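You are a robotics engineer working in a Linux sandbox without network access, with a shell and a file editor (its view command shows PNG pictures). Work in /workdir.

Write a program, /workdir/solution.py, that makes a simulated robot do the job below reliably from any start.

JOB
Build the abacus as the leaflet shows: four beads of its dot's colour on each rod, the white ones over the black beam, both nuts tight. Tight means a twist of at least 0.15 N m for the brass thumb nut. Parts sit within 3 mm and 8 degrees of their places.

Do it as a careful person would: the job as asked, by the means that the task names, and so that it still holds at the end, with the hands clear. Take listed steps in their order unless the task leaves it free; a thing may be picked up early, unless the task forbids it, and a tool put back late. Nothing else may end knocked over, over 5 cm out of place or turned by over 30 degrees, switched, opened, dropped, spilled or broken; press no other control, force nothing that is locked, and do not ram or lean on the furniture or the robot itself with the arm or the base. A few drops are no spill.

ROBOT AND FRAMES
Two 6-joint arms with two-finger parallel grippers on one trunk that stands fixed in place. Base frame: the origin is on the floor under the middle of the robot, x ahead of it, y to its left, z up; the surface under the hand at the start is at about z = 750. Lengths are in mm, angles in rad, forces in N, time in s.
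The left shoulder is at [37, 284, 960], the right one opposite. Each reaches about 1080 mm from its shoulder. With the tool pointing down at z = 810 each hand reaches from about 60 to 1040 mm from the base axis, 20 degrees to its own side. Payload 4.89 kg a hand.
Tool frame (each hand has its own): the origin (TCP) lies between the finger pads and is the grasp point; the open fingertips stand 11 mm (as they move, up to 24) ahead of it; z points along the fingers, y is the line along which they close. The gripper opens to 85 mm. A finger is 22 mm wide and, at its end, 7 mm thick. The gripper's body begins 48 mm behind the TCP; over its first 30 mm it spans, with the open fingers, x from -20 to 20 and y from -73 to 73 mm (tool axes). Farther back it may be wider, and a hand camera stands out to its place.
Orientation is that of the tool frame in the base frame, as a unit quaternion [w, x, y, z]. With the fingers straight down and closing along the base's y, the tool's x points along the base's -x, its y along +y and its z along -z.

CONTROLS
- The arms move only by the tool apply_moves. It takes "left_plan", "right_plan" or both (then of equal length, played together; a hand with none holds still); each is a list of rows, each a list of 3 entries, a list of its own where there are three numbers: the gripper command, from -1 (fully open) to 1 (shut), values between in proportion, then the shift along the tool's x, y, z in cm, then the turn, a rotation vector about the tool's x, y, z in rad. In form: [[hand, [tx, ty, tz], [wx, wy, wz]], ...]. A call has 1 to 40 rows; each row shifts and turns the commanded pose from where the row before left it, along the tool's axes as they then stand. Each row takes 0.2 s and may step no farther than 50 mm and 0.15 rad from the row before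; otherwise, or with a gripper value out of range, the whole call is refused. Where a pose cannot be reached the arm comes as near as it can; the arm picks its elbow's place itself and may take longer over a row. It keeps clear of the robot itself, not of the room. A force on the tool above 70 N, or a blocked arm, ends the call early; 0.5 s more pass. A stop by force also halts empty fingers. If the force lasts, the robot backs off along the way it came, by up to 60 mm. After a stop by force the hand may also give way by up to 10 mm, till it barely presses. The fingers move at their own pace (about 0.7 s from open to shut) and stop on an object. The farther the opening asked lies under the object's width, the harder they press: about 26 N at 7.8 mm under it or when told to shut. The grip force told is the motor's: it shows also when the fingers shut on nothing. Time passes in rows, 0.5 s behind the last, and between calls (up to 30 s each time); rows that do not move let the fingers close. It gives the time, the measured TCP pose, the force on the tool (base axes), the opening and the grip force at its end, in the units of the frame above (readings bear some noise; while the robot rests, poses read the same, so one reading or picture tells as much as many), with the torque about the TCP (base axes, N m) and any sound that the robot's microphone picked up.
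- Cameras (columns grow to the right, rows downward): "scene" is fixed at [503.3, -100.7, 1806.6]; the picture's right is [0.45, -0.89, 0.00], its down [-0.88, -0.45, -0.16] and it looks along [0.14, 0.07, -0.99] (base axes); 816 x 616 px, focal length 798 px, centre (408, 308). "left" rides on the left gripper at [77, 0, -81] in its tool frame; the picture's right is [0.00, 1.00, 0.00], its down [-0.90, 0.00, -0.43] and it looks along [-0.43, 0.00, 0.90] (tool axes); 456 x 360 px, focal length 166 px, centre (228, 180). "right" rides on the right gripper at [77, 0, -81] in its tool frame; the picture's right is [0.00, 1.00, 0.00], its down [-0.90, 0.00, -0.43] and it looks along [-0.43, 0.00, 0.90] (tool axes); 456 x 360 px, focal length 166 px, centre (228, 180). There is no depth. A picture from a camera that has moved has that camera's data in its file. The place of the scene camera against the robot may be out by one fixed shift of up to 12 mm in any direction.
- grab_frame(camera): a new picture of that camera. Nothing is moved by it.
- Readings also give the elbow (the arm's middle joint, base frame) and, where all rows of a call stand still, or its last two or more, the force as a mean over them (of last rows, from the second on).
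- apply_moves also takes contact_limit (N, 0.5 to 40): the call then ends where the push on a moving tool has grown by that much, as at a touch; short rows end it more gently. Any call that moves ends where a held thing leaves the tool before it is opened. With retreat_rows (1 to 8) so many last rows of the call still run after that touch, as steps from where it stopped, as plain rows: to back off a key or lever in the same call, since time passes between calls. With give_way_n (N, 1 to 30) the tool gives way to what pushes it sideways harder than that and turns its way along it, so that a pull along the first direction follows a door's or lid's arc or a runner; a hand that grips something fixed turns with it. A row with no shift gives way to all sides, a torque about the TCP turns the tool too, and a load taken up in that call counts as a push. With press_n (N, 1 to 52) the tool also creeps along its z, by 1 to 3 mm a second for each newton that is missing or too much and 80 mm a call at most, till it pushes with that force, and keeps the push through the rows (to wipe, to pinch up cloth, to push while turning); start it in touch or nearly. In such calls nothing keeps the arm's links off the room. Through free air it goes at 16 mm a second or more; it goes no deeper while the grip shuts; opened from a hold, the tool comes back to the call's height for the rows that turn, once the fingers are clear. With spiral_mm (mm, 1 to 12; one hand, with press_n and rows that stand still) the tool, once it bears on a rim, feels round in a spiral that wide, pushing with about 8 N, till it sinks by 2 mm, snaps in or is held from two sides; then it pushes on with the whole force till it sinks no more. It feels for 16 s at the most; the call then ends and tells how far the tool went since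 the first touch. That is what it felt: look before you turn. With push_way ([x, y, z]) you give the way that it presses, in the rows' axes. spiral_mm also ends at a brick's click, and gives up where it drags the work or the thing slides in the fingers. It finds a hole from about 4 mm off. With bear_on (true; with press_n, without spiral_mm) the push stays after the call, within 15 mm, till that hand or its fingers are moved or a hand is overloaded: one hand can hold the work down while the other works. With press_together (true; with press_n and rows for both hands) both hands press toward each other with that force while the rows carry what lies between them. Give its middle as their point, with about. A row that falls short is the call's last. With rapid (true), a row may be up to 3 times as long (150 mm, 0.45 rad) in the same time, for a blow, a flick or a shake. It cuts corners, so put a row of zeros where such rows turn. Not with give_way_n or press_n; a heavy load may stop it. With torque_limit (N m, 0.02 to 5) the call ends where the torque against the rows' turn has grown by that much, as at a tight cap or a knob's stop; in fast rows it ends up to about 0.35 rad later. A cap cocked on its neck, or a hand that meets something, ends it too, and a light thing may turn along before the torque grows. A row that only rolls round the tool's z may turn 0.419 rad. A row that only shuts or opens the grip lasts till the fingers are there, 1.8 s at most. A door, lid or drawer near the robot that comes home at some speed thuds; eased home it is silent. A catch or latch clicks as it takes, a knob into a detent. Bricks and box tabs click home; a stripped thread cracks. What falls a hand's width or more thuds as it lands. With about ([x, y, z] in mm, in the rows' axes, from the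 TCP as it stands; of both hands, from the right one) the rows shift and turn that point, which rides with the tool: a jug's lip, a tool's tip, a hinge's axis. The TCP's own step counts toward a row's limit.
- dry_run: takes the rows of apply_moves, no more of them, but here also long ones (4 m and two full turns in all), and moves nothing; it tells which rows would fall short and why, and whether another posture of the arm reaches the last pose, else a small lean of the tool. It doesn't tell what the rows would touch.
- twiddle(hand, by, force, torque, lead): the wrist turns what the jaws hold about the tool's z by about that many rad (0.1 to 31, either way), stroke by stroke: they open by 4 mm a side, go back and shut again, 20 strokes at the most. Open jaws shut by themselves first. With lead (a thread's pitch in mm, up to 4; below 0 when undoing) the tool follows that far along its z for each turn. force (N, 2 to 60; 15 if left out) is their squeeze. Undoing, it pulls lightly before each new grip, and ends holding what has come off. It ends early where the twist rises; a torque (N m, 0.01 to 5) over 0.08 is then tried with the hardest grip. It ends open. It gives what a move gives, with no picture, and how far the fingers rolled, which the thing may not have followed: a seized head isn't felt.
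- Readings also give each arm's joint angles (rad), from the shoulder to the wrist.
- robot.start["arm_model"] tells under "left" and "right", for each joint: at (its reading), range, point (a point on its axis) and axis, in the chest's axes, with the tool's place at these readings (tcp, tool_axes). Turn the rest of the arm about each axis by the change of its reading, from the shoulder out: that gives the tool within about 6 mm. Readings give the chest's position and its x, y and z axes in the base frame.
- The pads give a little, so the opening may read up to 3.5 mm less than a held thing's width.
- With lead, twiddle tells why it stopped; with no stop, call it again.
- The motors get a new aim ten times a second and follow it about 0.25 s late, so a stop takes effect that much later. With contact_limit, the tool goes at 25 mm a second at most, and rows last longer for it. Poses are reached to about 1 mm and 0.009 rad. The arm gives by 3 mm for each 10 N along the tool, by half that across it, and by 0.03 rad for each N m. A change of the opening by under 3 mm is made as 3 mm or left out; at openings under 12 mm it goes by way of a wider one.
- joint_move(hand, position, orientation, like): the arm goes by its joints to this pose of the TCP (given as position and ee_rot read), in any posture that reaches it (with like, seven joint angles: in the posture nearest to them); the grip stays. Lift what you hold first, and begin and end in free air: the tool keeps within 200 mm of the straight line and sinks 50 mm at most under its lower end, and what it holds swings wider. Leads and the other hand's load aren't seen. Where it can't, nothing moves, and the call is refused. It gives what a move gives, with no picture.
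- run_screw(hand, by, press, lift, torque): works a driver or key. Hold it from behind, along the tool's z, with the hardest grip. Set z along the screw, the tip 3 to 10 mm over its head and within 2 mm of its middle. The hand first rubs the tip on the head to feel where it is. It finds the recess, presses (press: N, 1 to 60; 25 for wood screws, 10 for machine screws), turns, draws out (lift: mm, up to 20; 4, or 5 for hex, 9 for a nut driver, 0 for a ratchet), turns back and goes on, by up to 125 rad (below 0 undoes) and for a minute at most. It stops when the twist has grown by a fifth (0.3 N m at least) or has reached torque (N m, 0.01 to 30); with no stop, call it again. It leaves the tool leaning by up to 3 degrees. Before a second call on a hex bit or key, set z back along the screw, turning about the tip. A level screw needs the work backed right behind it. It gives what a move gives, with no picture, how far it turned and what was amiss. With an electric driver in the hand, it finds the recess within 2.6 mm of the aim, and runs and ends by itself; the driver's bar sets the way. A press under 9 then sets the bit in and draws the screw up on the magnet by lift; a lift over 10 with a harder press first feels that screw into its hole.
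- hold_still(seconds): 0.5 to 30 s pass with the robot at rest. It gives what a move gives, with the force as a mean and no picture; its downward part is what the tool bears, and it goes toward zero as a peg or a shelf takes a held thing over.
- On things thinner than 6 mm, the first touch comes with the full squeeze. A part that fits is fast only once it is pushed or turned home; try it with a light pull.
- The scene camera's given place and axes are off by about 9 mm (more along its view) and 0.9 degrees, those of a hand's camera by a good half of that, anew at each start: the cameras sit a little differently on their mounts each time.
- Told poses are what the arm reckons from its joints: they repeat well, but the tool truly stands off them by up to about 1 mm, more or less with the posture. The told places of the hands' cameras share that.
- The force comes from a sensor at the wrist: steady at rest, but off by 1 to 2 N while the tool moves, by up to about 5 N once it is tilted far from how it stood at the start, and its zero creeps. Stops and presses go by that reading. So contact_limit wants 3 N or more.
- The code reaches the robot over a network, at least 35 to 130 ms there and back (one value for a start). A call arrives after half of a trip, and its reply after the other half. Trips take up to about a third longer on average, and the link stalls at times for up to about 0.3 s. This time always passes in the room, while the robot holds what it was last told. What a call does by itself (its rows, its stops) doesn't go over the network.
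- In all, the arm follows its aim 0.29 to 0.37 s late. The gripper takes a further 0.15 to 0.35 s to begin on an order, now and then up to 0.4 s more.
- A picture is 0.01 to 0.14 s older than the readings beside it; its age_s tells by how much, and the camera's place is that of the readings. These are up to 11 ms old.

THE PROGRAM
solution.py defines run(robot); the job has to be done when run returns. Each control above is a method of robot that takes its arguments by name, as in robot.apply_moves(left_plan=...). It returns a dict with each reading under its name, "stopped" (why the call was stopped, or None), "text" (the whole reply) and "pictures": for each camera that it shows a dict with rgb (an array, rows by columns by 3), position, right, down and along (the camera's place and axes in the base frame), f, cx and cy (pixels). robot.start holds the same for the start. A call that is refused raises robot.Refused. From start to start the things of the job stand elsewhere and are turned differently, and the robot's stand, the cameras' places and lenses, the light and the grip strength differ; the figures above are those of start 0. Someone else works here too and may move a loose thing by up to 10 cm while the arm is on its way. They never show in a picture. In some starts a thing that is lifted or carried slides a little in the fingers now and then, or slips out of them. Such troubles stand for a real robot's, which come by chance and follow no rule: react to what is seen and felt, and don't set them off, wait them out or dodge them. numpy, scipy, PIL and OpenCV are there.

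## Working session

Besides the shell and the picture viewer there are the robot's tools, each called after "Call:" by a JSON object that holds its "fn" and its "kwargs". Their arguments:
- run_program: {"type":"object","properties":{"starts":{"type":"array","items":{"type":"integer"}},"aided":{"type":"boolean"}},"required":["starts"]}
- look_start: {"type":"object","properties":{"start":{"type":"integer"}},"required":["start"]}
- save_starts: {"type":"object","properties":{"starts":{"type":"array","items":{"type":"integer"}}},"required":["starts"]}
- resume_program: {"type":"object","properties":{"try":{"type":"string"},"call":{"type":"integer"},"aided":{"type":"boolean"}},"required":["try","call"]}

Start 0 reads:
time: 0.0
left_position: [598.8, 192.1, 1115.4]
left_ee_rot: [0.001, 0.0, 1.0, 0.0]
left_wrist_force: [0.0, 0.0, 0.0]
left_wrist_torque: [0.0, 0.0, 0.0]
left_finger_gap: 85.2
left_finger_force: 0.0
left_joint angles: [0.169, 0.183, 0.0, 1.44, 1.625, 1.573, 0.169]
left_elbow: [135.1, 399.9, 1378.0]
right_position: [617.2, -241.6, 1098.2]
right_ee_rot: [0.0, 0.001, 1.0, 0.0]
right_wrist_force: [0.0, 0.0, 0.0]
right_wrist_torque: [0.0, 0.0, 0.0]
right_finger_gap: 85.2
right_finger_force: 0.0
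right_joint angles: [0.079, 0.188, 0.0, 1.478, 1.667, 1.571, 0.08]
right_elbow: [138.0, -407.0, 1377.9]
chest position: [-0.0, -0.1, 960.0]
chest axes: [[1.0, -0.0002, 0.0], [0.0002, 1.0, 0.0], [0.0, 0.0, 1.0]]
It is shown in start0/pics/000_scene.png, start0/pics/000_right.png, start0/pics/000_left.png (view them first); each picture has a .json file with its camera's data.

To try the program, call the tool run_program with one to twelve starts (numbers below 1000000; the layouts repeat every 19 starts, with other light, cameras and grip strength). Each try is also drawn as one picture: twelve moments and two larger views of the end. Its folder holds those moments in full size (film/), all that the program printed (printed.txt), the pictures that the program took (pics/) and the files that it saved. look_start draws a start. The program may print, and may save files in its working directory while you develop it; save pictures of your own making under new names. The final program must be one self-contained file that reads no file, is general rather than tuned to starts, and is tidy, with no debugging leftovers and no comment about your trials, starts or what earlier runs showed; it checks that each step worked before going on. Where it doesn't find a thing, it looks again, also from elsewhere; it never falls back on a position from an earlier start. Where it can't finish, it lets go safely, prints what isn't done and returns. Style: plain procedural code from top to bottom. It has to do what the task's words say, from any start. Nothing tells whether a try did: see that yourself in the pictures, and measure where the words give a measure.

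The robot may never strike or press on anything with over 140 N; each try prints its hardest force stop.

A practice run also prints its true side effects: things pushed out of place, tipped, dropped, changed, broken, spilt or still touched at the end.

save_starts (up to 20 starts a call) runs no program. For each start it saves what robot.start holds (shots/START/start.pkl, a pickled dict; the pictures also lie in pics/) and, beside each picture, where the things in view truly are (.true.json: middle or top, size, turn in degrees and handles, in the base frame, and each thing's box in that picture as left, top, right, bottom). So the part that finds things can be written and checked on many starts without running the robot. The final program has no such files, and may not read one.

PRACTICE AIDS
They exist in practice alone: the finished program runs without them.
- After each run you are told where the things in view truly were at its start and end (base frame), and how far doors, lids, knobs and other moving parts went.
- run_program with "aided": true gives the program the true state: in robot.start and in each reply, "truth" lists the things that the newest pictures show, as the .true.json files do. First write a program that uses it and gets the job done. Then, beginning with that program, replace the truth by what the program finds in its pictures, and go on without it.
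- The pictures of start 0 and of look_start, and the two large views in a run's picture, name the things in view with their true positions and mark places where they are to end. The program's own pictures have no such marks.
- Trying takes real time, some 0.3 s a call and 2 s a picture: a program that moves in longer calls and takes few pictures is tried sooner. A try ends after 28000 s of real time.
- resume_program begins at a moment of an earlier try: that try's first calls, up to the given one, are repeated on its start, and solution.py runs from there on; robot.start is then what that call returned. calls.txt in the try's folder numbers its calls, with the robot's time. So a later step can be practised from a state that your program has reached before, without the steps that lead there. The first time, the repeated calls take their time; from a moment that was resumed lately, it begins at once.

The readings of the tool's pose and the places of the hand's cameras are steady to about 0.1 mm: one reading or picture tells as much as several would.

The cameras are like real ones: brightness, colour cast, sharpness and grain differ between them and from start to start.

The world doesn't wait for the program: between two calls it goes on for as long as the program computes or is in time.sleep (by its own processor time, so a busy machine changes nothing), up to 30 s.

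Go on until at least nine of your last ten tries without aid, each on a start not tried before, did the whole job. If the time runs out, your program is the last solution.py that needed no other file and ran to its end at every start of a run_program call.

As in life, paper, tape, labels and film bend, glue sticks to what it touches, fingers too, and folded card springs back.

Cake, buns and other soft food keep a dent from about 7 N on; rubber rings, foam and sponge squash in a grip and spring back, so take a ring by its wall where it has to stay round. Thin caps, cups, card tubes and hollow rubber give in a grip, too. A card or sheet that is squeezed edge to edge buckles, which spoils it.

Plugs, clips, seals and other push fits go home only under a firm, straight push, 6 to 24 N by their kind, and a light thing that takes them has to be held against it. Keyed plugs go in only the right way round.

```bash
cd /workdir; ls -laR . | head -50; cat start0/pics/*.json
```

```text
.:
total 16
drwxr-xr-x  4 agent agent 4096 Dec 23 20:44 .
drwxr-xr-x 22 root  root  4096 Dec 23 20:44 ..
drwxr-xr-x  2 agent agent 4096 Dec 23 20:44 pics
drwxr-xr-x  3 agent agent 4096 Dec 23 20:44 start0

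./pics:
total 8
drwxr-xr-x 2 agent agent 4096 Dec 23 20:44 .
drwxr-xr-x 4 agent agent 4096 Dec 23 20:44 ..

./start0:
total 12
drwxr-xr-x 3 agent agent 4096 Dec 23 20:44 .
drwxr-xr-x 4 agent agent 4096 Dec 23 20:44 ..
drwxr-xr-x 2 agent agent 4096 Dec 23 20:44 pics

./start0/pics:
total 1272
drwxr-xr-x 2 agent agent   4096 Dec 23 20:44 .
drwxr-xr-x 3 agent agent   4096 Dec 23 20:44 ..
-rw-r--r-- 1 agent agent    190 Jan  1  1970 000_left.json
-rw-r--r-- 1 agent agent 272362 Jan  1  1970 000_left.png
-rw-r--r-- 1 agent agent    194 Jan  1  1970 000_right.json
-rw-r--r-- 1 agent agent 238561 Jan  1  1970 000_right.png
-rw-r--r-- 1 agent agent    196 Jan  1  1970 000_scene.json
-rw-r--r-- 1 agent agent 765905 Jan  1  1970 000_scene.png
{"position": [522.3, 192.5, 1197.2], "right": [-0.001, 1.0, 0.001], "down": [0.9018, 0.0005, 0.4323], "along": [0.4323, 0.0014, -0.9018], "f": 165.6, "cx": 228.0, "cy": 180.0, "age_s": 0.03}{"position": [540.9, -243.1, 1180.3], "right": [-0.0007, 1.0, 0.0005], "down": [0.9023, 0.0005, 0.4309], "along": [0.4309, 0.0007, -0.9023], "f": 165.6, "cx": 228.0, "cy": 180.0, "age_s": 0.039}{"position": [503.3, -100.7, 1806.6], "right": [0.4513, -0.8923, 0.0], "down": [-0.8807, -0.4454, -0.1614], "along": [0.144, 0.0728, -0.9869], "f": 798.1, "cx": 408.0, "cy": 308.0, "age_s": 0.038}
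```

View /workdir/start0/pics/000_scene.png

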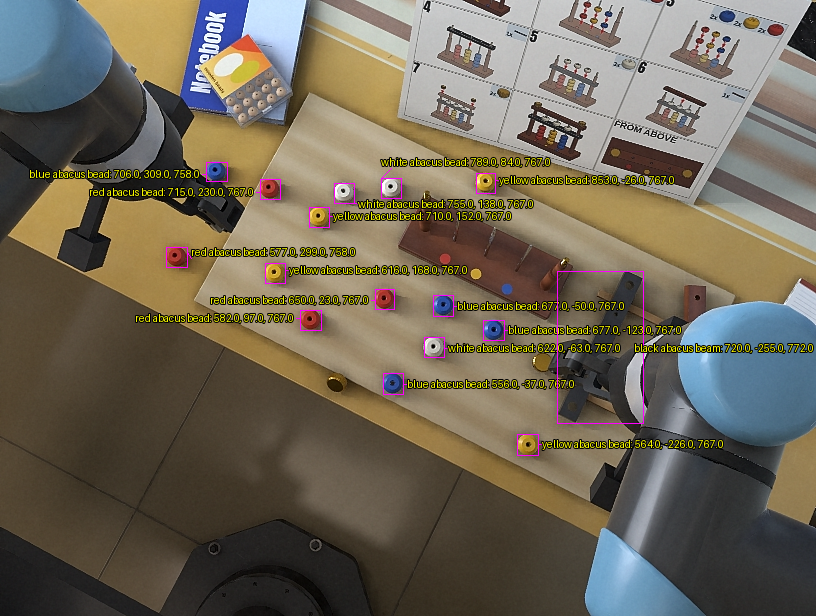

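View /workdir/start0/pics/000_right.png

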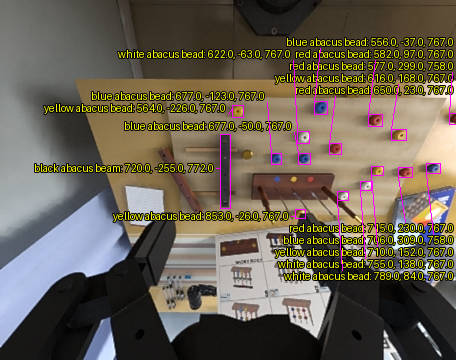

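View /workdir/start0/pics/000_left.png

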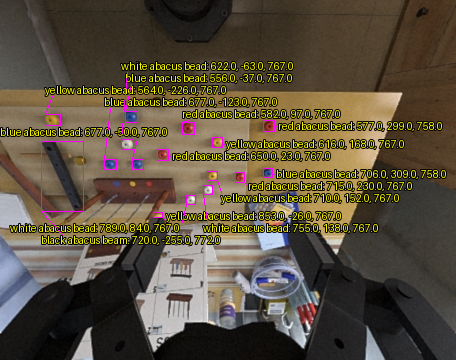

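Call:
{"fn": "save_starts", "kwargs": {"starts": [0,1,2,3,4,5,6,7,8,9,10,11,12,13,14,15,16,17,18]}}

```text
shots/0: start.pkl, pics/000_scene.true.json, pics/000_right.true.json, pics/000_left.true.json
shots/1: start.pkl, pics/000_scene.true.json, pics/000_right.true.json, pics/000_left.true.json
shots/2: start.pkl, pics/000_scene.true.json, pics/000_right.true.json, pics/000_left.true.json
shots/3: start.pkl, pics/000_scene.true.json, pics/000_right.true.json, pics/000_left.true.json
shots/4: start.pkl, pics/000_scene.true.json, pics/000_right.true.json, pics/000_left.true.json
shots/5: start.pkl, pics/000_scene.true.json, pics/000_right.true.json, pics/000_left.true.json
shots/6: start.pkl, pics/000_scene.true.json, pics/000_right.true.json, pics/000_left.true.json
shots/7: start.pkl, pics/000_scene.true.json, pics/000_right.true.json, pics/000_left.true.json
shots/8: start.pkl, pics/000_scene.true.json, pics/000_right.true.json, pics/000_left.true.json
shots/9: start.pkl, pics/000_scene.true.json, pics/000_right.true.json, pics/000_left.true.json
shots/10: start.pkl, pics/000_scene.true.json, pics/000_right.true.json, pics/000_left.true.json
shots/11: start.pkl, pics/000_scene.true.json, pics/000_right.true.json, pics/000_left.true.json
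shots/12: start.pkl, pics/000_scene.true.json, pics/000_right.true.json, pics/000_left.true.json
shots/13: start.pkl, pics/000_scene.true.json, pics/000_right.true.json, pics/000_left.true.json
shots/14: start.pkl, pics/000_scene.true.json, pics/000_right.true.json, pics/000_left.true.json
shots/15: start.pkl, pics/000_scene.true.json, pics/000_right.true.json, pics/000_left.true.json
shots/16: start.pkl, pics/000_scene.true.json, pics/000_right.true.json, pics/000_left.true.json
shots/17: start.pkl, pics/000_scene.true.json, pics/000_right.true.json, pics/000_left.true.json
shots/18: start.pkl, pics/000_scene.true.json, pics/000_right.true.json, pics/000_left.true.json
```

```bash
cd /workdir; ls -R shots | head -40; nproc; free -g; python3 -c "import cv2, scipy, numpy; print(cv2.__version__, scipy.__version__, numpy.__version__)"; python3 --version; pip list 2>/dev/null
```

```text
shots:
0
1
10
11
12
13
14
15
16
17
18
2
3
4
5
6
7
8
9

shots/0:
pics
start.pkl

shots/0/pics:
000_left.json
000_left.png
000_left.true.json
000_right.json
000_right.png
000_right.true.json
000_scene.json
000_scene.png
000_scene.true.json

shots/1:
pics
start.pkl

2
               total        used        free      shared  buff/cache   available
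Mem:               3           0           3           0           0           3
Swap:              0           0           0
4.12.0 1.16.1 2.3.5
Python 3.13.15
```

```bash
cd /workdir; cat shots/0/pics/000_scene.true.json; echo; python3 -c "
import pickle
s=pickle.load(open('shots/0/start.pkl','rb'))
for k,v in s.items():
    if k=='pictures':
        for c,p in v.items(): print(c,{a:(b.shape if hasattr(b,'shape') and a=='rgb' else b) for a,b in p.items()})
    else: print(k,v)
"
```

```text
{"time_s": 0.0, "things": [{"name": "red abacus bead", "centre": [715.0, 230.0, 767.0], "size": [26.0, 26.0, 16.0], "yaw": 116.0, "tilt": 0, "foot_top_z": [759.0, 775.0], "box": [260, 179, 280, 199]}, {"name": "yellow abacus bead", "centre": [853.0, -26.0, 767.0], "size": [26.0, 26.0, 16.0], "yaw": 165.0, "tilt": 0, "foot_top_z": [759.0, 775.0], "box": [476, 173, 495, 193]}, {"name": "blue abacus bead", "centre": [706.0, 309.0, 758.0], "size": [26.0, 26.0, 16.0], "yaw": -115.0, "tilt": 0, "foot_top_z": [750.0, 766.0], "box": [206, 162, 227, 181]}, {"name": "red abacus bead", "centre": [650.0, 23.0, 767.0], "size": [26.0, 26.0, 16.0], "yaw": 180.0, "tilt": 0, "foot_top_z": [759.0, 775.0], "box": [375, 289, 394, 309]}, {"name": "yellow abacus bead", "centre": [616.0, 168.0, 767.0], "size": [26.0, 26.0, 16.0], "yaw": 163.0, "tilt": 0, "foot_top_z": [759.0, 775.0], "box": [265, 263, 285, 283]}, {"name": "blue abacus bead", "centre": [677.0, -50.0, 767.0], "size": [26.0, 26.0, 16.0], "yaw": 0.0, "tilt": 0, "foot_top_z": [759.0, 775.0], "box": [433, 295, 453, 316]}, {"name": "red abacus bead", "centre": [577.0, 299.0, 758.0], "size": [26.0, 26.0, 16.0], "yaw": 48.0, "tilt": 0, "foot_top_z": [750.0, 766.0], "box": [166, 247, 187, 267]}, {"name": "yellow abacus bead", "centre": [710.0, 152.0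, 767.0], "size": [26.0, 26.0, 16.0], "yaw": -90.0, "tilt": 0, "foot_top_z": [759.0, 775.0], "box": [309, 207, 329, 227]}, {"name": "blue abacus bead", "centre": [677.0, -123.0, 767.0], "size": [26.0, 26.0, 16.0], "yaw": -105.0, "tilt": 0, "foot_top_z": [759.0, 775.0], "box": [483, 320, 504, 340]}, {"name": "red abacus bead", "centre": [582.0, 97.0, 767.0], "size": [26.0, 26.0, 16.0], "yaw": -113.0, "tilt": 0, "foot_top_z": [759.0, 775.0], "box": [300, 310, 321, 330]}, {"name": "yellow abacus bead", "centre": [564.0, -226.0, 767.0], "size": [26.0, 26.0, 16.0], "yaw": 34.0, "tilt": 0, "foot_top_z": [759.0, 775.0], "box": [517, 434, 538, 455]}, {"name": "blue abacus bead", "centre": [556.0, -37.0, 767.0], "size": [26.0, 26.0, 16.0], "yaw": -155.0, "tilt": 0, "foot_top_z": [759.0, 775.0], "box": [383, 373, 403, 394]}, {"name": "white abacus bead", "centre": [622.0, -63.0, 767.0], "size": [26.0, 26.0, 16.0], "yaw": -170.0, "tilt": 0, "foot_top_z": [759.0, 775.0], "box": [424, 337, 444, 357]}, {"name": "white abacus bead", "centre": [755.0, 138.0, 767.0], "size": [26.0, 26.0, 16.0], "yaw": 81.0, "tilt": 0, "foot_top_z": [759.0, 775.0], "box": [334, 183, 354, 203]}, {"name": "white abacus bead", "centre": [789.0, 84.0, 767.0], "size": [26.0, 26.0, 16.0], "yaw": -32.0, "tilt": 0, "foot_top_z": [759.0, 775.0], "box": [381, 178, 401, 198]}, {"name": "black abacus beam", "centre": [720.0, -255.0, 772.0], "size": [208.0, 24.0, 12.0], "yaw": 0.0, "tilt": 0, "foot_top_z": [766.0, 778.0], "box": [557, 271, 643, 423]}]}
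stopped None
text time: 0.0
left_position: [598.8, 192.1, 1115.4]
left_ee_rot: [0.001, 0.0, 1.0, 0.0]
left_wrist_force: [0.0, 0.0, 0.0]
left_wrist_torque: [0.0, 0.0, 0.0]
left_finger_gap: 85.2
left_finger_force: 0.0
left_joint angles: [0.169, 0.183, 0.0, 1.44, 1.625, 1.573, 0.169]
left_elbow: [135.1, 399.9, 1378.0]
right_position: [617.2, -241.6, 1098.2]
right_ee_rot: [0.0, 0.001, 1.0, 0.0]
right_wrist_force: [0.0, 0.0, 0.0]
right_wrist_torque: [0.0, 0.0, 0.0]
right_finger_gap: 85.2
right_finger_force: 0.0
right_joint angles: [0.079, 0.188, 0.0, 1.478, 1.667, 1.571, 0.08]
right_elbow: [138.0, -407.0, 1377.9]
chest position: [-0.0, -0.1, 960.0]
chest axes: [[1.0, -0.0002, 0.0], [0.0002, 1.0, 0.0], [0.0, 0.0, 1.0]]
time 0.0
left_position [598.8, 192.1, 1115.4]
left_ee_rot [0.001, 0.0, 1.0, 0.0]
left_wrist_force [0.0, 0.0, 0.0]
left_wrist_torque [0.0, 0.0, 0.0]
left_finger_gap 85.2
left_finger_force 0.0
left_joint angles [0.169, 0.183, 0.0, 1.44, 1.625, 1.573, 0.169]
left_elbow [135.1, 399.9, 1378.0]
right_position [617.2, -241.6, 1098.2]
right_ee_rot [0.0, 0.001, 1.0, 0.0]
right_wrist_force [0.0, 0.0, 0.0]
right_wrist_torque [0.0, 0.0, 0.0]
right_finger_gap 85.2
right_finger_force 0.0
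right_joint angles [0.079, 0.188, 0.0, 1.478, 1.667, 1.571, 0.08]
right_elbow [138.0, -407.0, 1377.9]
chest position [-0.0, -0.1, 960.0]
chest axes [[1.0, -0.0002, 0.0], [0.0002, 1.0, 0.0], [0.0, 0.0, 1.0]]
scene {'position': array([ 503.3, -100.7, 1806.6]), 'right': array([ 0.4513, -0.8923,  0.    ]), 'down': array([-0.8807, -0.4454, -0.1614]), 'along': array([ 0.144 ,  0.0728, -0.9869]), 'f': 798.1, 'cx': 408.0, 'cy': 308.0, 'age_s': 0.038, 'rgb': (616, 816, 3)}
right {'position': array([ 540.9, -243.1, 1180.3]), 'right': array([-7.e-04,  1.e+00,  5.e-04]), 'down': array([9.023e-01, 5.000e-04, 4.309e-01]), 'along': array([ 4.309e-01,  7.000e-04, -9.023e-01]), 'f': 165.6, 'cx': 228.0, 'cy': 180.0, 'age_s': 0.039, 'rgb': (360, 456, 3)}
left {'position': array([ 522.3,  192.5, 1197.2]), 'right': array([-0.001,  1.   ,  0.001]), 'down': array([9.018e-01, 5.000e-04, 4.323e-01]), 'along': array([ 0.4323,  0.0014, -0.9018]), 'f': 165.6, 'cx': 228.0, 'cy': 180.0, 'age_s': 0.03, 'rgb': (360, 456, 3)}
arm_model {'left': {'at': [0.1693, 0.18343, 0.0, 1.44025, 1.62543, 1.57184, 0.16912], 'range': [[-2.96706, 2.96706], [-1.65806, 1.95477], [0.0, 0.0], [0.03491, 2.86234], [-1.15192, 4.76475], [-2.96706, 2.96706], [-3.05433, 3.05433]], 'point': [[60.0, 420.0, 0.0], [36.8, 284.0, 0.0], [36.8, 284.0, 0.0], [135.3, 400.0, 417.9], [521.1, 334.1, 397.2], [499.7, 208.9, 397.2], [598.5, 192.2, 297.3]], 'axis': [[0.0, 0.0, -1.0], [0.1684, 0.9857, 0.0], [0.0, 0.0, 0.0], [0.1684, 0.9857, 0.0], [-0.1684, -0.9857, 0.0], [0.9857, -0.1684, 0.0017], [-0.0019, -0.0008, 1.0]], 'slides': [False, False, False, False, False, False, False], 'tcp': [598.7, 192.3, 155.3], 'tool_axes': [[-1.0, 0.0001, -0.0019], [0.0001, 1.0, 0.0008], [0.0019, 0.0008, -1.0]]}, 'right': {'at': [0.07889, 0.1878, 0.0, 1.47812,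 1.66644, 1.57045, 0.07959], 'range': [[-2.96706, 2.96706], [-1.65806, 1.95477], [0.0, 0.0], [0.03491, 2.86234], [-1.15192, 4.76475], [-2.96706, 2.96706], [-3.05433, 3.05433]], 'point': [[60.0, -420.0, 0.0], [49.1, -282.4, 0.0], [49.1, -282.4, 0.0], [138.5, -406.8, 417.5], [527.5, -376.0, 380.3], [517.5, -249.4, 380.3], [617.3, -241.5, 280.4]], 'axis': [[0.0, 0.0, 1.0], [-0.0788, 0.9969, 0.0], [0.0, 0.0, 0.0], [-0.0788, 0.9969, 0.0], [0.0788, -0.9969, 0.0], [-0.9969, -0.0788, -0.0006], [0.0005, 0.0004, -1.0]], 'slides': [False, False, False, False, False, False, False], 'tcp': [617.4, -241.5, 138.4], 'tool_axes': [[-1.0, 0.0008, -0.0005], [0.0008, 1.0, 0.0004], [0.0005, 0.0004, -1.0]]}}
```

View /workdir/shots/0/pics/000_scene.png

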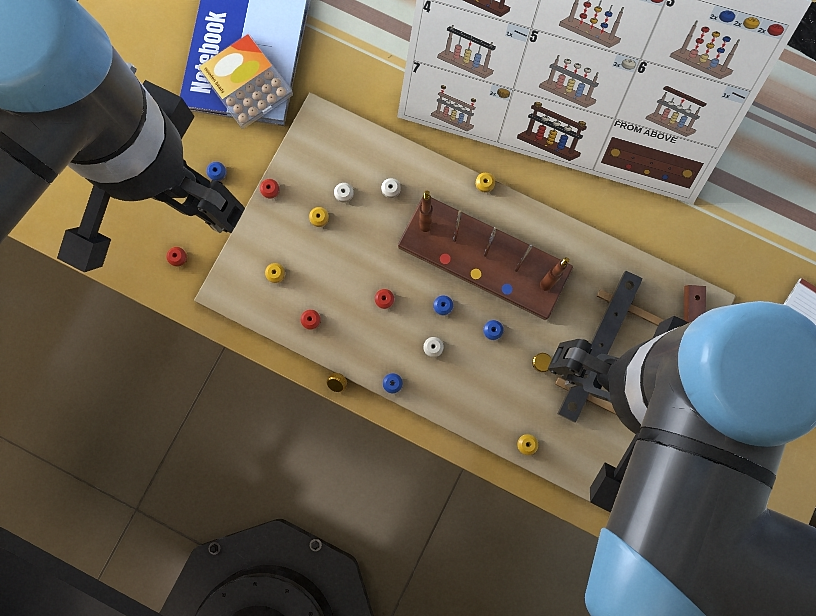

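```bash
cd /workdir; mkdir -p tmp; python3 -c "
from PIL import Image
import numpy as np
for g in range(5):
    W=Image.new('RGB',(1632,1232))
    for k in range(4):
        s=g*4+k+1
        if s>18: break
        W.paste(Image.open(f'shots/{s}/pics/000_scene.png'),((k%2)*816,(k//2)*616))
    W.save(f'tmp/m{g}.png')
"
```

```text
(no output)
```

View /workdir/tmp/m0.png

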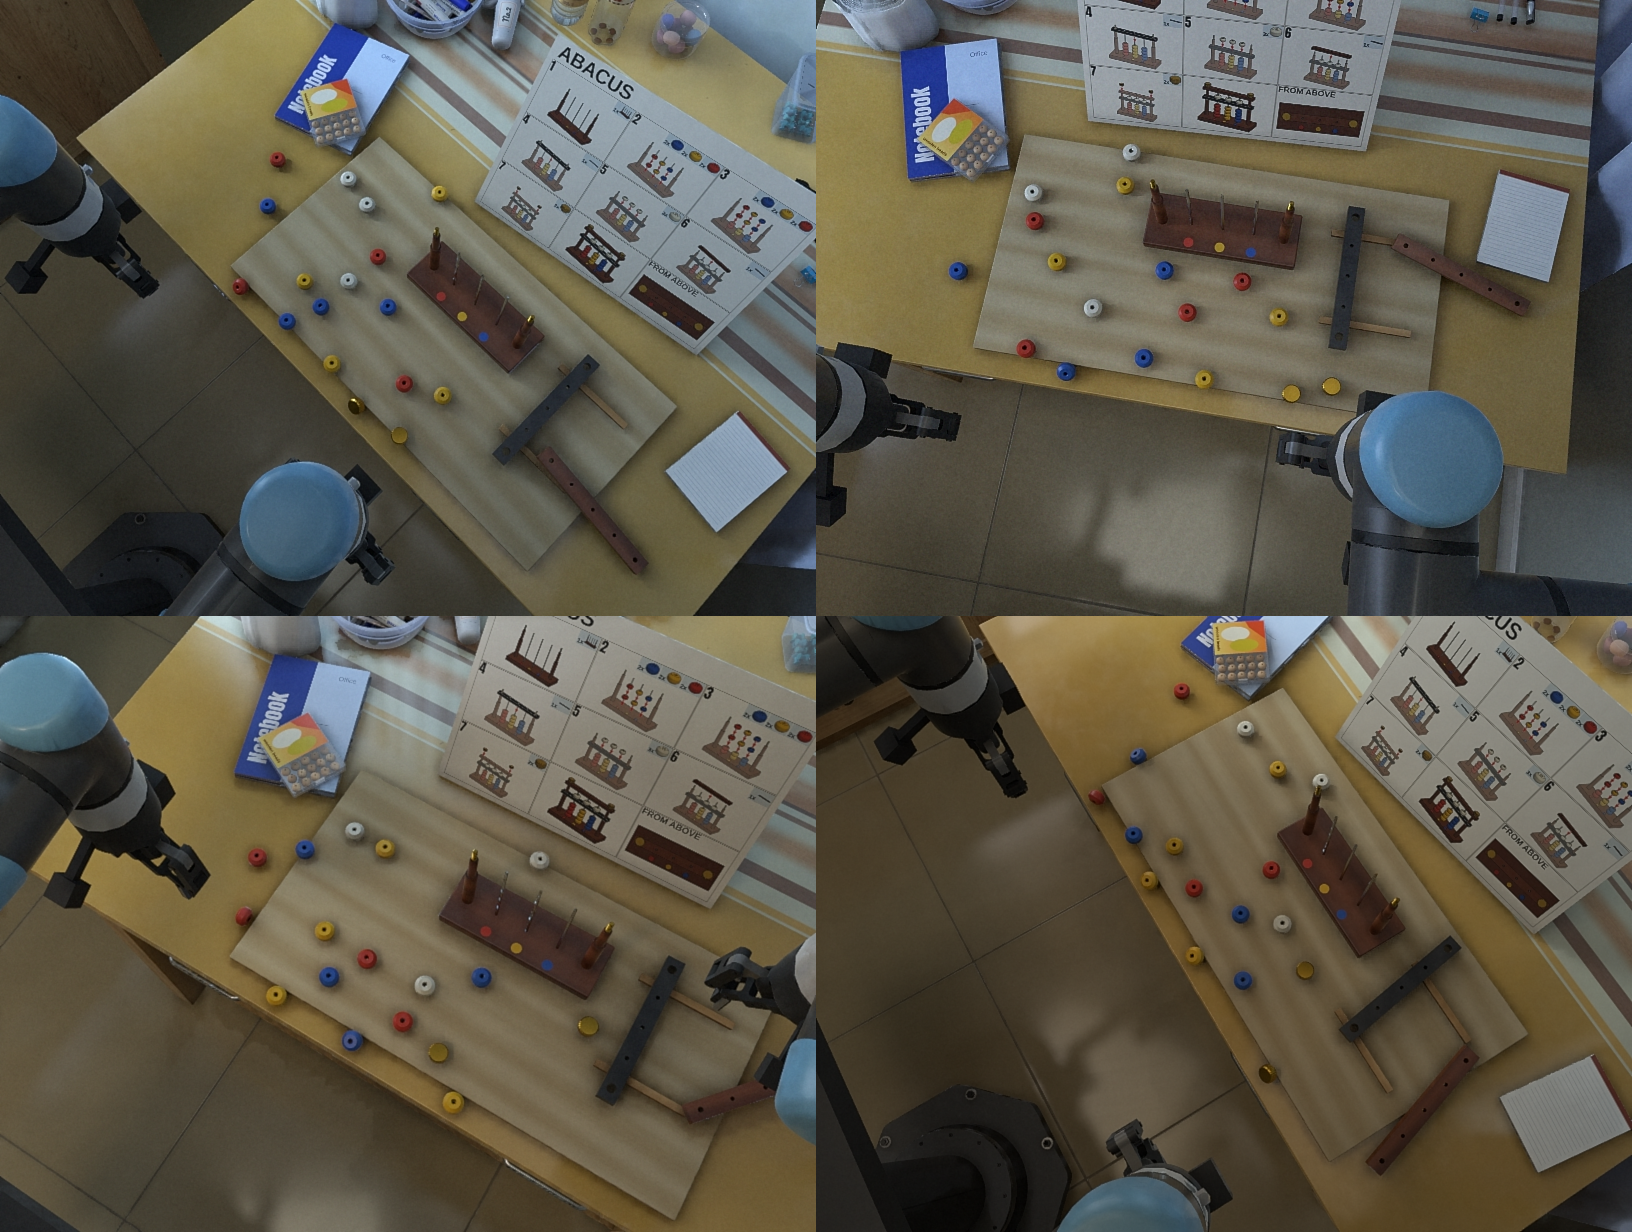

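View /workdir/tmp/m1.png

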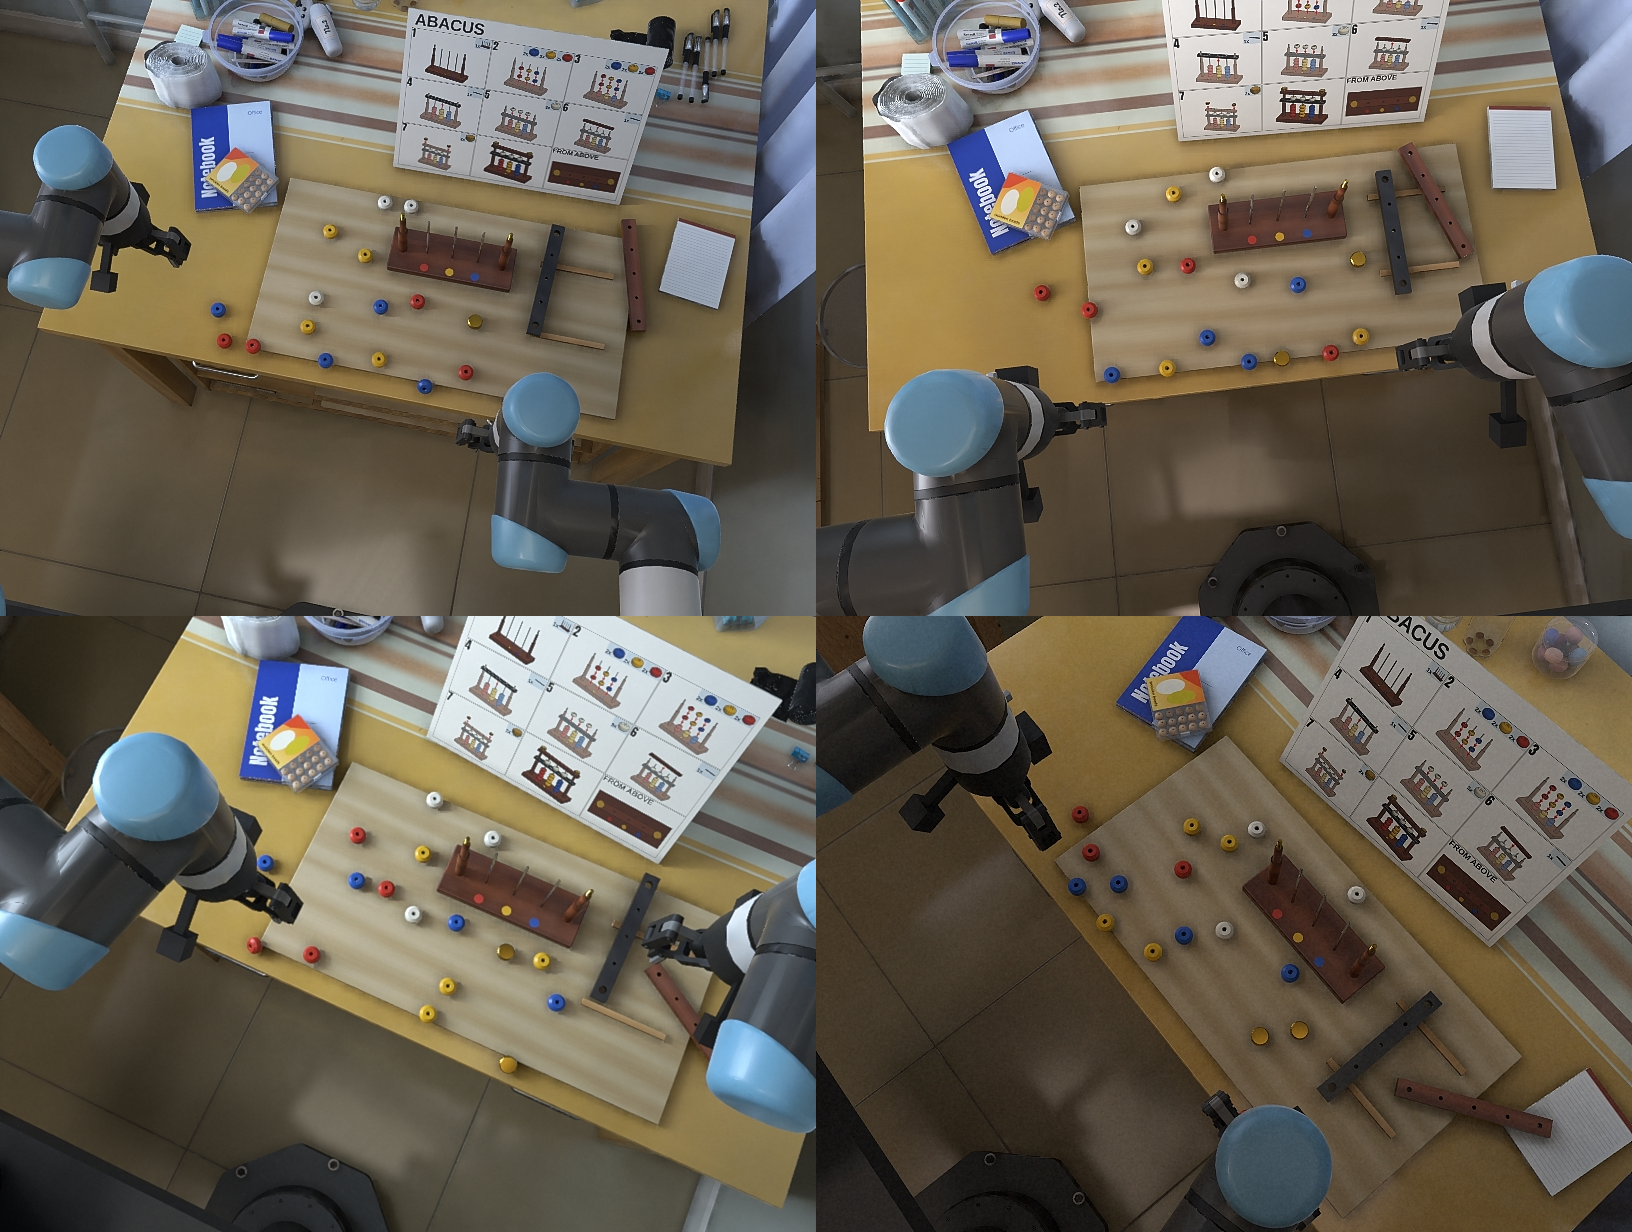

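View /workdir/tmp/m2.png

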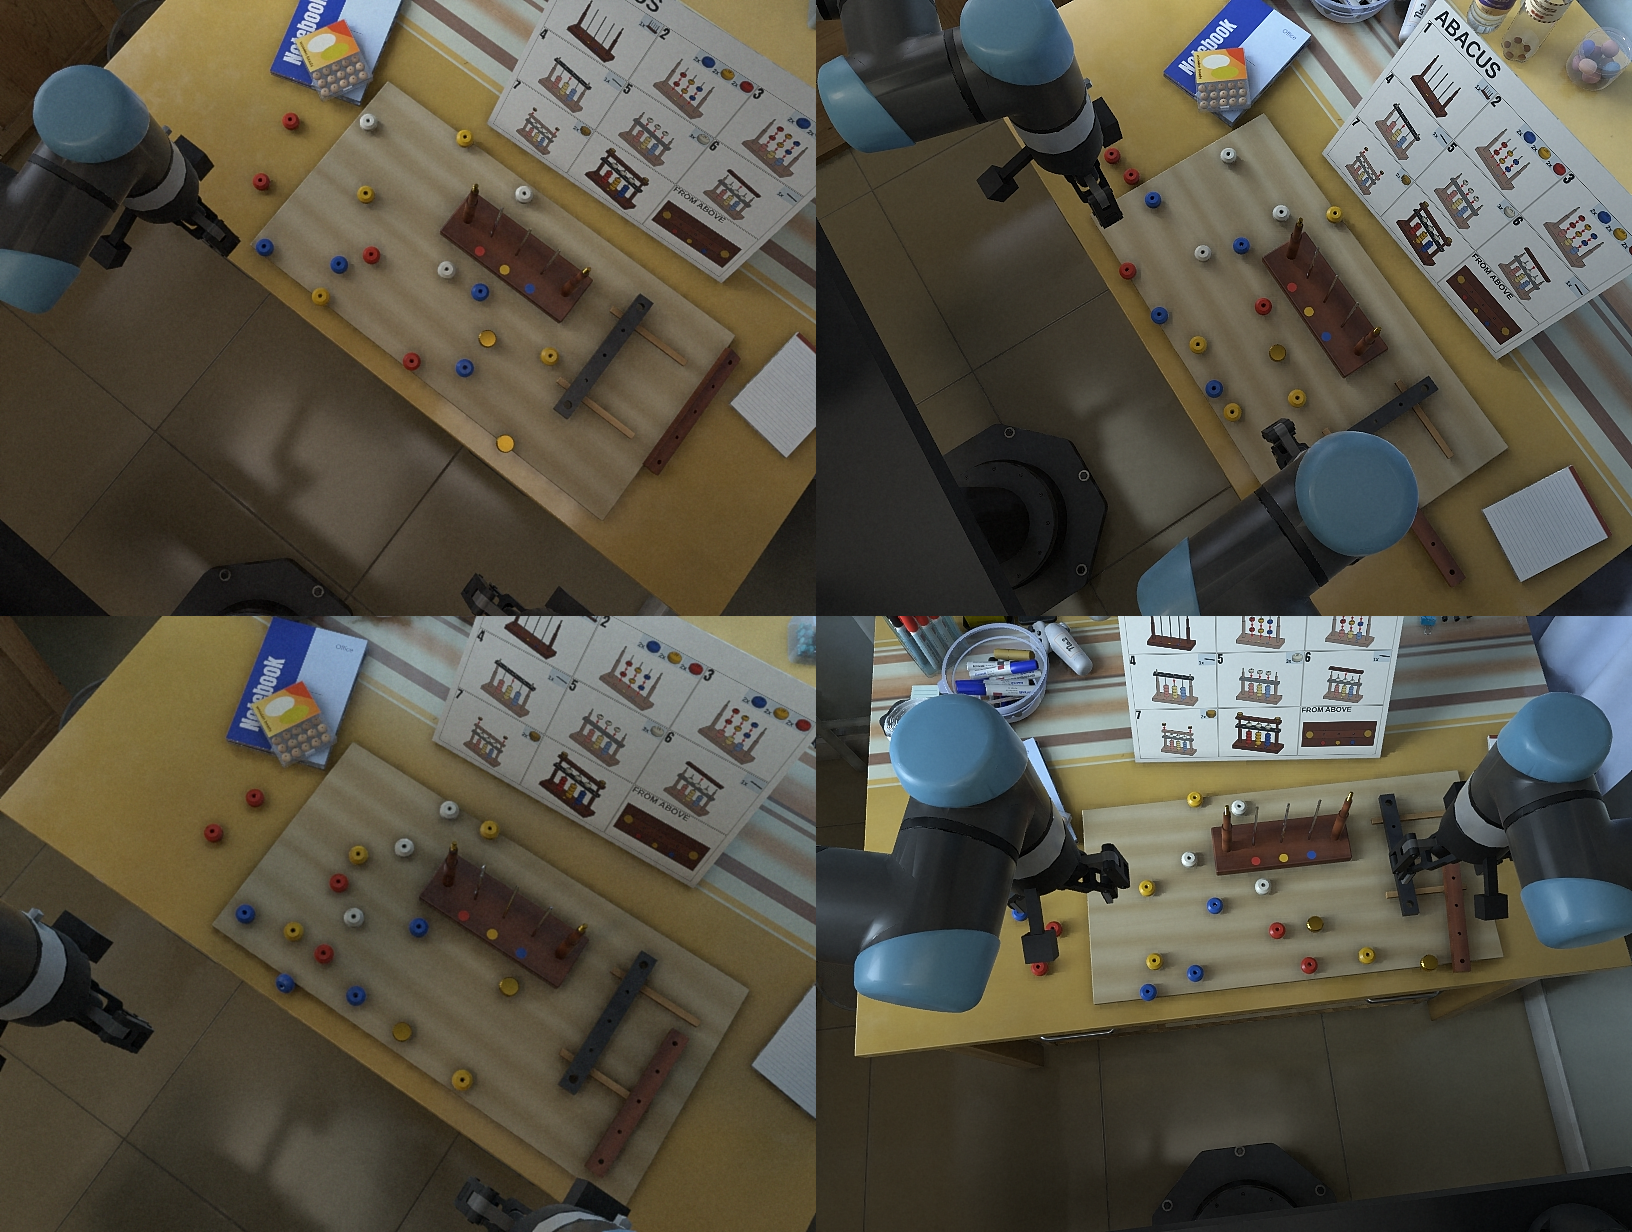

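View /workdir/tmp/m3.png

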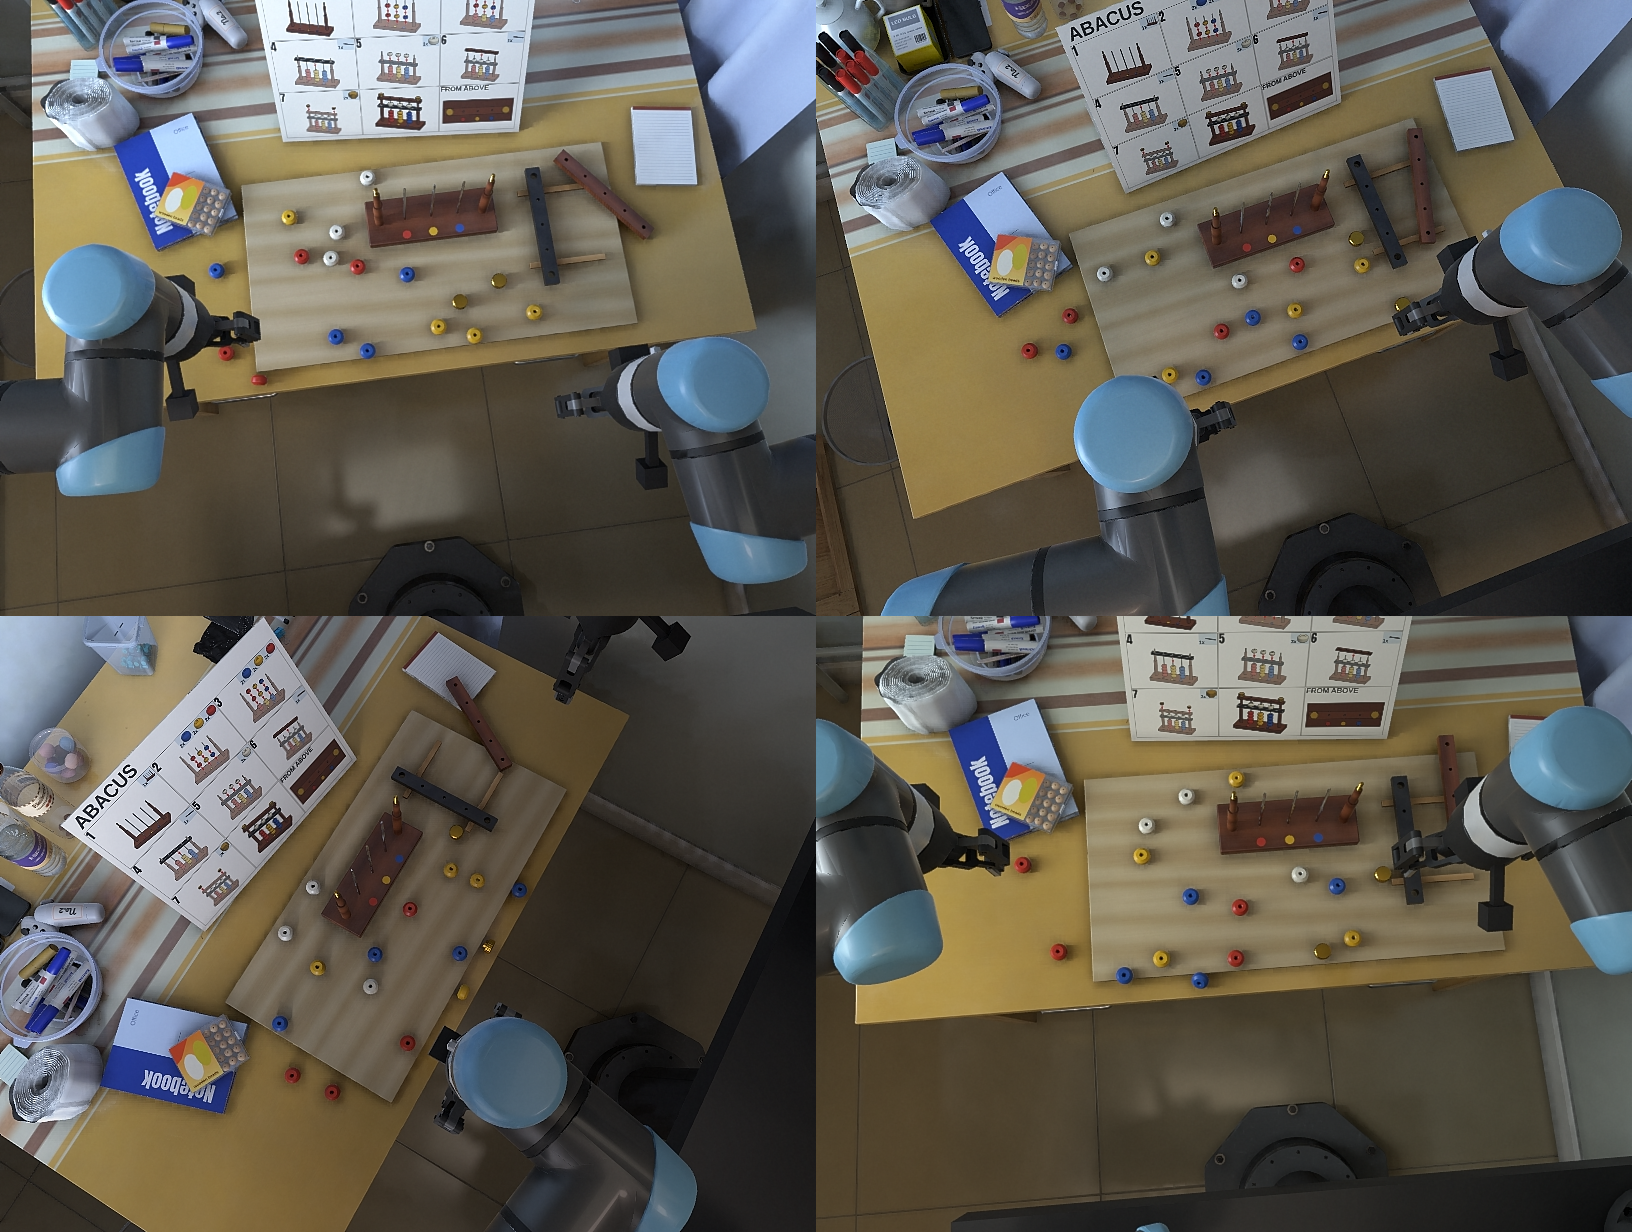

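```bash
cd /workdir; python3 -c "
import json,pickle
for s in range(19):
    st=pickle.load(open(f'shots/{s}/start.pkl','rb'))
    T={}
    for c in ['scene','left','right']:
        for t in json.load(open(f'shots/{s}/pics/000_{c}.true.json'))['things']:
            T[(t['name'],tuple(t['centre']))]=t
    b=[t for t in T.values() if 'bead' in t['name']]
    print(s,len(b),'L',st['left_position'],'R',st['right_position'],'x',min(t['centre'][0] for t in b),max(t['centre'][0] for t in b),'y',min(t['centre'][1] for t in b),max(t['centre'][1] for t in b), 'z',sorted(set(t['centre'][2] for t in b)),'tilts',[t['tilt'] for t in b if t['tilt']])
    for t in T.values():
        if 'bead' not in t['name']: print('    ',{k:v for k,v in t.items() if k!='box'})
"
```

```text
0 15 L [598.8, 192.1, 1115.4] R [617.2, -241.6, 1098.2] x 556.0 853.0 y -226.0 309.0 z [758.0, 767.0] tilts []
     {'name': 'black abacus beam', 'centre': [720.0, -255.0, 772.0], 'size': [208.0, 24.0, 12.0], 'yaw': 0.0, 'tilt': 0, 'foot_top_z': [766.0, 778.0]}
1 15 L [532.7, 176.0, 1016.1] R [513.4, -225.0, 1033.0] x 624.0 957.0 y -184.0 287.0 z [758.0, 761.0, 767.0] tilts [36]
     {'name': 'black abacus beam', 'centre': [820.0, -305.0, 772.0], 'size': [208.0, 24.0, 12.0], 'yaw': 0.0, 'tilt': 0, 'foot_top_z': [766.0, 778.0]}
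2 15 L [571.8, 193.5, 1061.6] R [600.5, -247.7, 1093.1] x 674.0 1007.0 y -169.0 296.0 z [758.0, 761.0, 767.0] tilts [34]
     {'name': 'black abacus beam', 'centre': [870.0, -255.0, 772.0], 'size': [208.0, 24.0, 12.0], 'yaw': 0.0, 'tilt': 0, 'foot_top_z': [766.0, 778.0]}
3 15 L [531.2, 326.6, 1020.2] R [701.4, -277.4, 1017.9] x 521.0 862.0 y -48.0 349.0 z [758.0, 760.0, 762.0, 767.0] tilts [90, 22]
     {'name': 'black abacus beam', 'centre': [720.0, -205.0, 772.0], 'size': [208.0, 24.0, 12.0], 'yaw': 0.0, 'tilt': 0, 'foot_top_z': [766.0, 778.0]}
4 15 L [579.6, 305.9, 1017.7] R [520.5, -207.7, 1089.3] x 670.0 973.0 y -23.0 427.0 z [758.0, 761.0, 762.0, 767.0] tilts [90, 33, 27, 27]
     {'name': 'black abacus beam', 'centre': [895.0, -146.0, 772.0], 'size': [208.0, 24.0, 12.0], 'yaw': 8.0, 'tilt': 0, 'foot_top_z': [766.0, 778.0]}
5 15 L [674.0, 302.0, 1045.5] R [501.9, -249.9, 1033.5] x 627.0 946.0 y -180.0 262.0 z [758.0, 762.0, 767.0] tilts [47]
     {'name': 'black abacus beam', 'centre': [854.0, -288.0, 772.0], 'size': [208.0, 24.0, 12.0], 'yaw': 176.0, 'tilt': 0, 'foot_top_z': [766.0, 778.0]}
6 15 L [518.8, 302.3, 1040.1] R [538.0, -156.5, 1083.3] x 586.0 903.0 y -127.0 374.0 z [758.0, 767.0] tilts []
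     {'name': 'black abacus beam', 'centre': [770.0, -205.0, 772.0], 'size': [208.0, 24.0, 12.0], 'yaw': 0.0, 'tilt': 0, 'foot_top_z': [766.0, 778.0]}
7 15 L [539.3, 151.1, 1082.6] R [664.8, -321.9, 1081.8] x 530.0 854.0 y -241.0 248.0 z [758.0, 762.0, 767.0] tilts [50]
     {'name': 'black abacus beam', 'centre': [770.0, -298.0, 771.0], 'size': [208.0, 24.0, 12.0], 'yaw': -2.0, 'tilt': 4, 'foot_top_z': [759.0, 784.0]}
8 15 L [571.8, 286.0, 1058.5] R [539.2, -153.0, 1007.8] x 569.0 891.0 y -115.0 384.0 z [758.0, 767.0] tilts []
     {'name': 'black abacus beam', 'centre': [770.0, -155.0, 772.0], 'size': [208.0, 24.0, 12.0], 'yaw': 0.0, 'tilt': 0, 'foot_top_z': [766.0, 778.0]}
9 15 L [649.8, 384.8, 1010.9] R [536.7, -163.6, 1041.8] x 689.0 1009.0 y -46.0 475.0 z [758.0, 767.0] tilts []
     {'name': 'black abacus beam', 'centre': [870.0, -105.0, 772.0], 'size': [208.0, 24.0, 12.0], 'yaw': 0.0, 'tilt': 0, 'foot_top_z': [766.0, 778.0]}
10 15 L [539.1, 153.3, 1040.3] R [561.6, -265.1, 1046.1] x 538.0 856.0 y -167.0 318.0 z [758.0, 767.0] tilts []
     {'name': 'black abacus beam', 'centre': [720.0, -255.0, 772.0], 'size': [208.0, 24.0, 12.0], 'yaw': 0.0, 'tilt': 0, 'foot_top_z': [766.0, 778.0]}
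11 15 L [498.5, 329.9, 1060.8] R [551.6, -99.1, 1109.0] x 627.0 957.0 y 9.0 479.0 z [758.0, 762.0, 767.0] tilts [51]
     {'name': 'black abacus beam', 'centre': [820.0, -105.0, 772.0], 'size': [208.0, 24.0, 12.0], 'yaw': 0.0, 'tilt': 0, 'foot_top_z': [766.0, 778.0]}
12 15 L [537.1, 159.8, 1098.3] R [552.2, -275.7, 1009.6] x 492.0 807.0 y -226.0 307.0 z [758.0, 767.0] tilts []
     {'name': 'black abacus beam', 'centre': [670.0, -305.0, 772.0], 'size': [208.0, 24.0, 12.0], 'yaw': 0.0, 'tilt': 0, 'foot_top_z': [766.0, 778.0]}
13 15 L [642.3, 244.8, 1039.2] R [510.1, -231.7, 1016.6] x 621.0 945.0 y -218.0 303.0 z [758.0, 762.0, 767.0] tilts [90]
     {'name': 'black abacus beam', 'centre': [820.0, -255.0, 772.0], 'size': [208.0, 24.0, 12.0], 'yaw': 0.0, 'tilt': 0, 'foot_top_z': [766.0, 778.0]}
14 15 L [512.9, 226.2, 1091.5] R [545.0, -130.3, 1047.9] x 603.0 877.0 y -147.0 418.0 z [758.0, 767.0] tilts []
     {'name': 'black abacus beam', 'centre': [770.0, -205.0, 772.0], 'size': [208.0, 24.0, 12.0], 'yaw': 0.0, 'tilt': 0, 'foot_top_z': [766.0, 778.0]}
15 15 L [526.0, 195.2, 1070.5] R [648.5, -307.0, 1110.2] x 571.0 888.0 y -126.0 343.0 z [758.0, 762.0, 767.0] tilts [180, 90]
     {'name': 'black abacus beam', 'centre': [770.0, -205.0, 772.0], 'size': [208.0, 24.0, 12.0], 'yaw': 0.0, 'tilt': 0, 'foot_top_z': [766.0, 778.0]}
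16 15 L [591.4, 448.9, 1054.7] R [550.3, -107.8, 1072.2] x 474.0 792.0 y -53.0 452.0 z [758.0, 761.0, 767.0] tilts [44]
     {'name': 'black abacus beam', 'centre': [670.0, -155.0, 772.0], 'size': [208.0, 24.0, 12.0], 'yaw': 0.0, 'tilt': 0, 'foot_top_z': [766.0, 778.0]}
17 15 L [643.9, 313.5, 1074.7] R [574.5, -208.2, 1023.8] x 651.0 927.0 y -103.0 406.0 z [758.0, 767.0] tilts []
     {'name': 'black abacus beam', 'centre': [820.0, -205.0, 772.0], 'size': [208.0, 24.0, 12.0], 'yaw': 0.0, 'tilt': 0, 'foot_top_z': [766.0, 778.0]}
18 15 L [679.2, 387.8, 1029.9] R [547.3, -121.9, 1075.0] x 539.0 835.0 y -152.0 434.0 z [758.0, 767.0] tilts []
     {'name': 'black abacus beam', 'centre': [720.0, -205.0, 772.0], 'size': [208.0, 24.0, 12.0], 'yaw': 0.0, 'tilt': 0, 'foot_top_z': [766.0, 778.0]}
```

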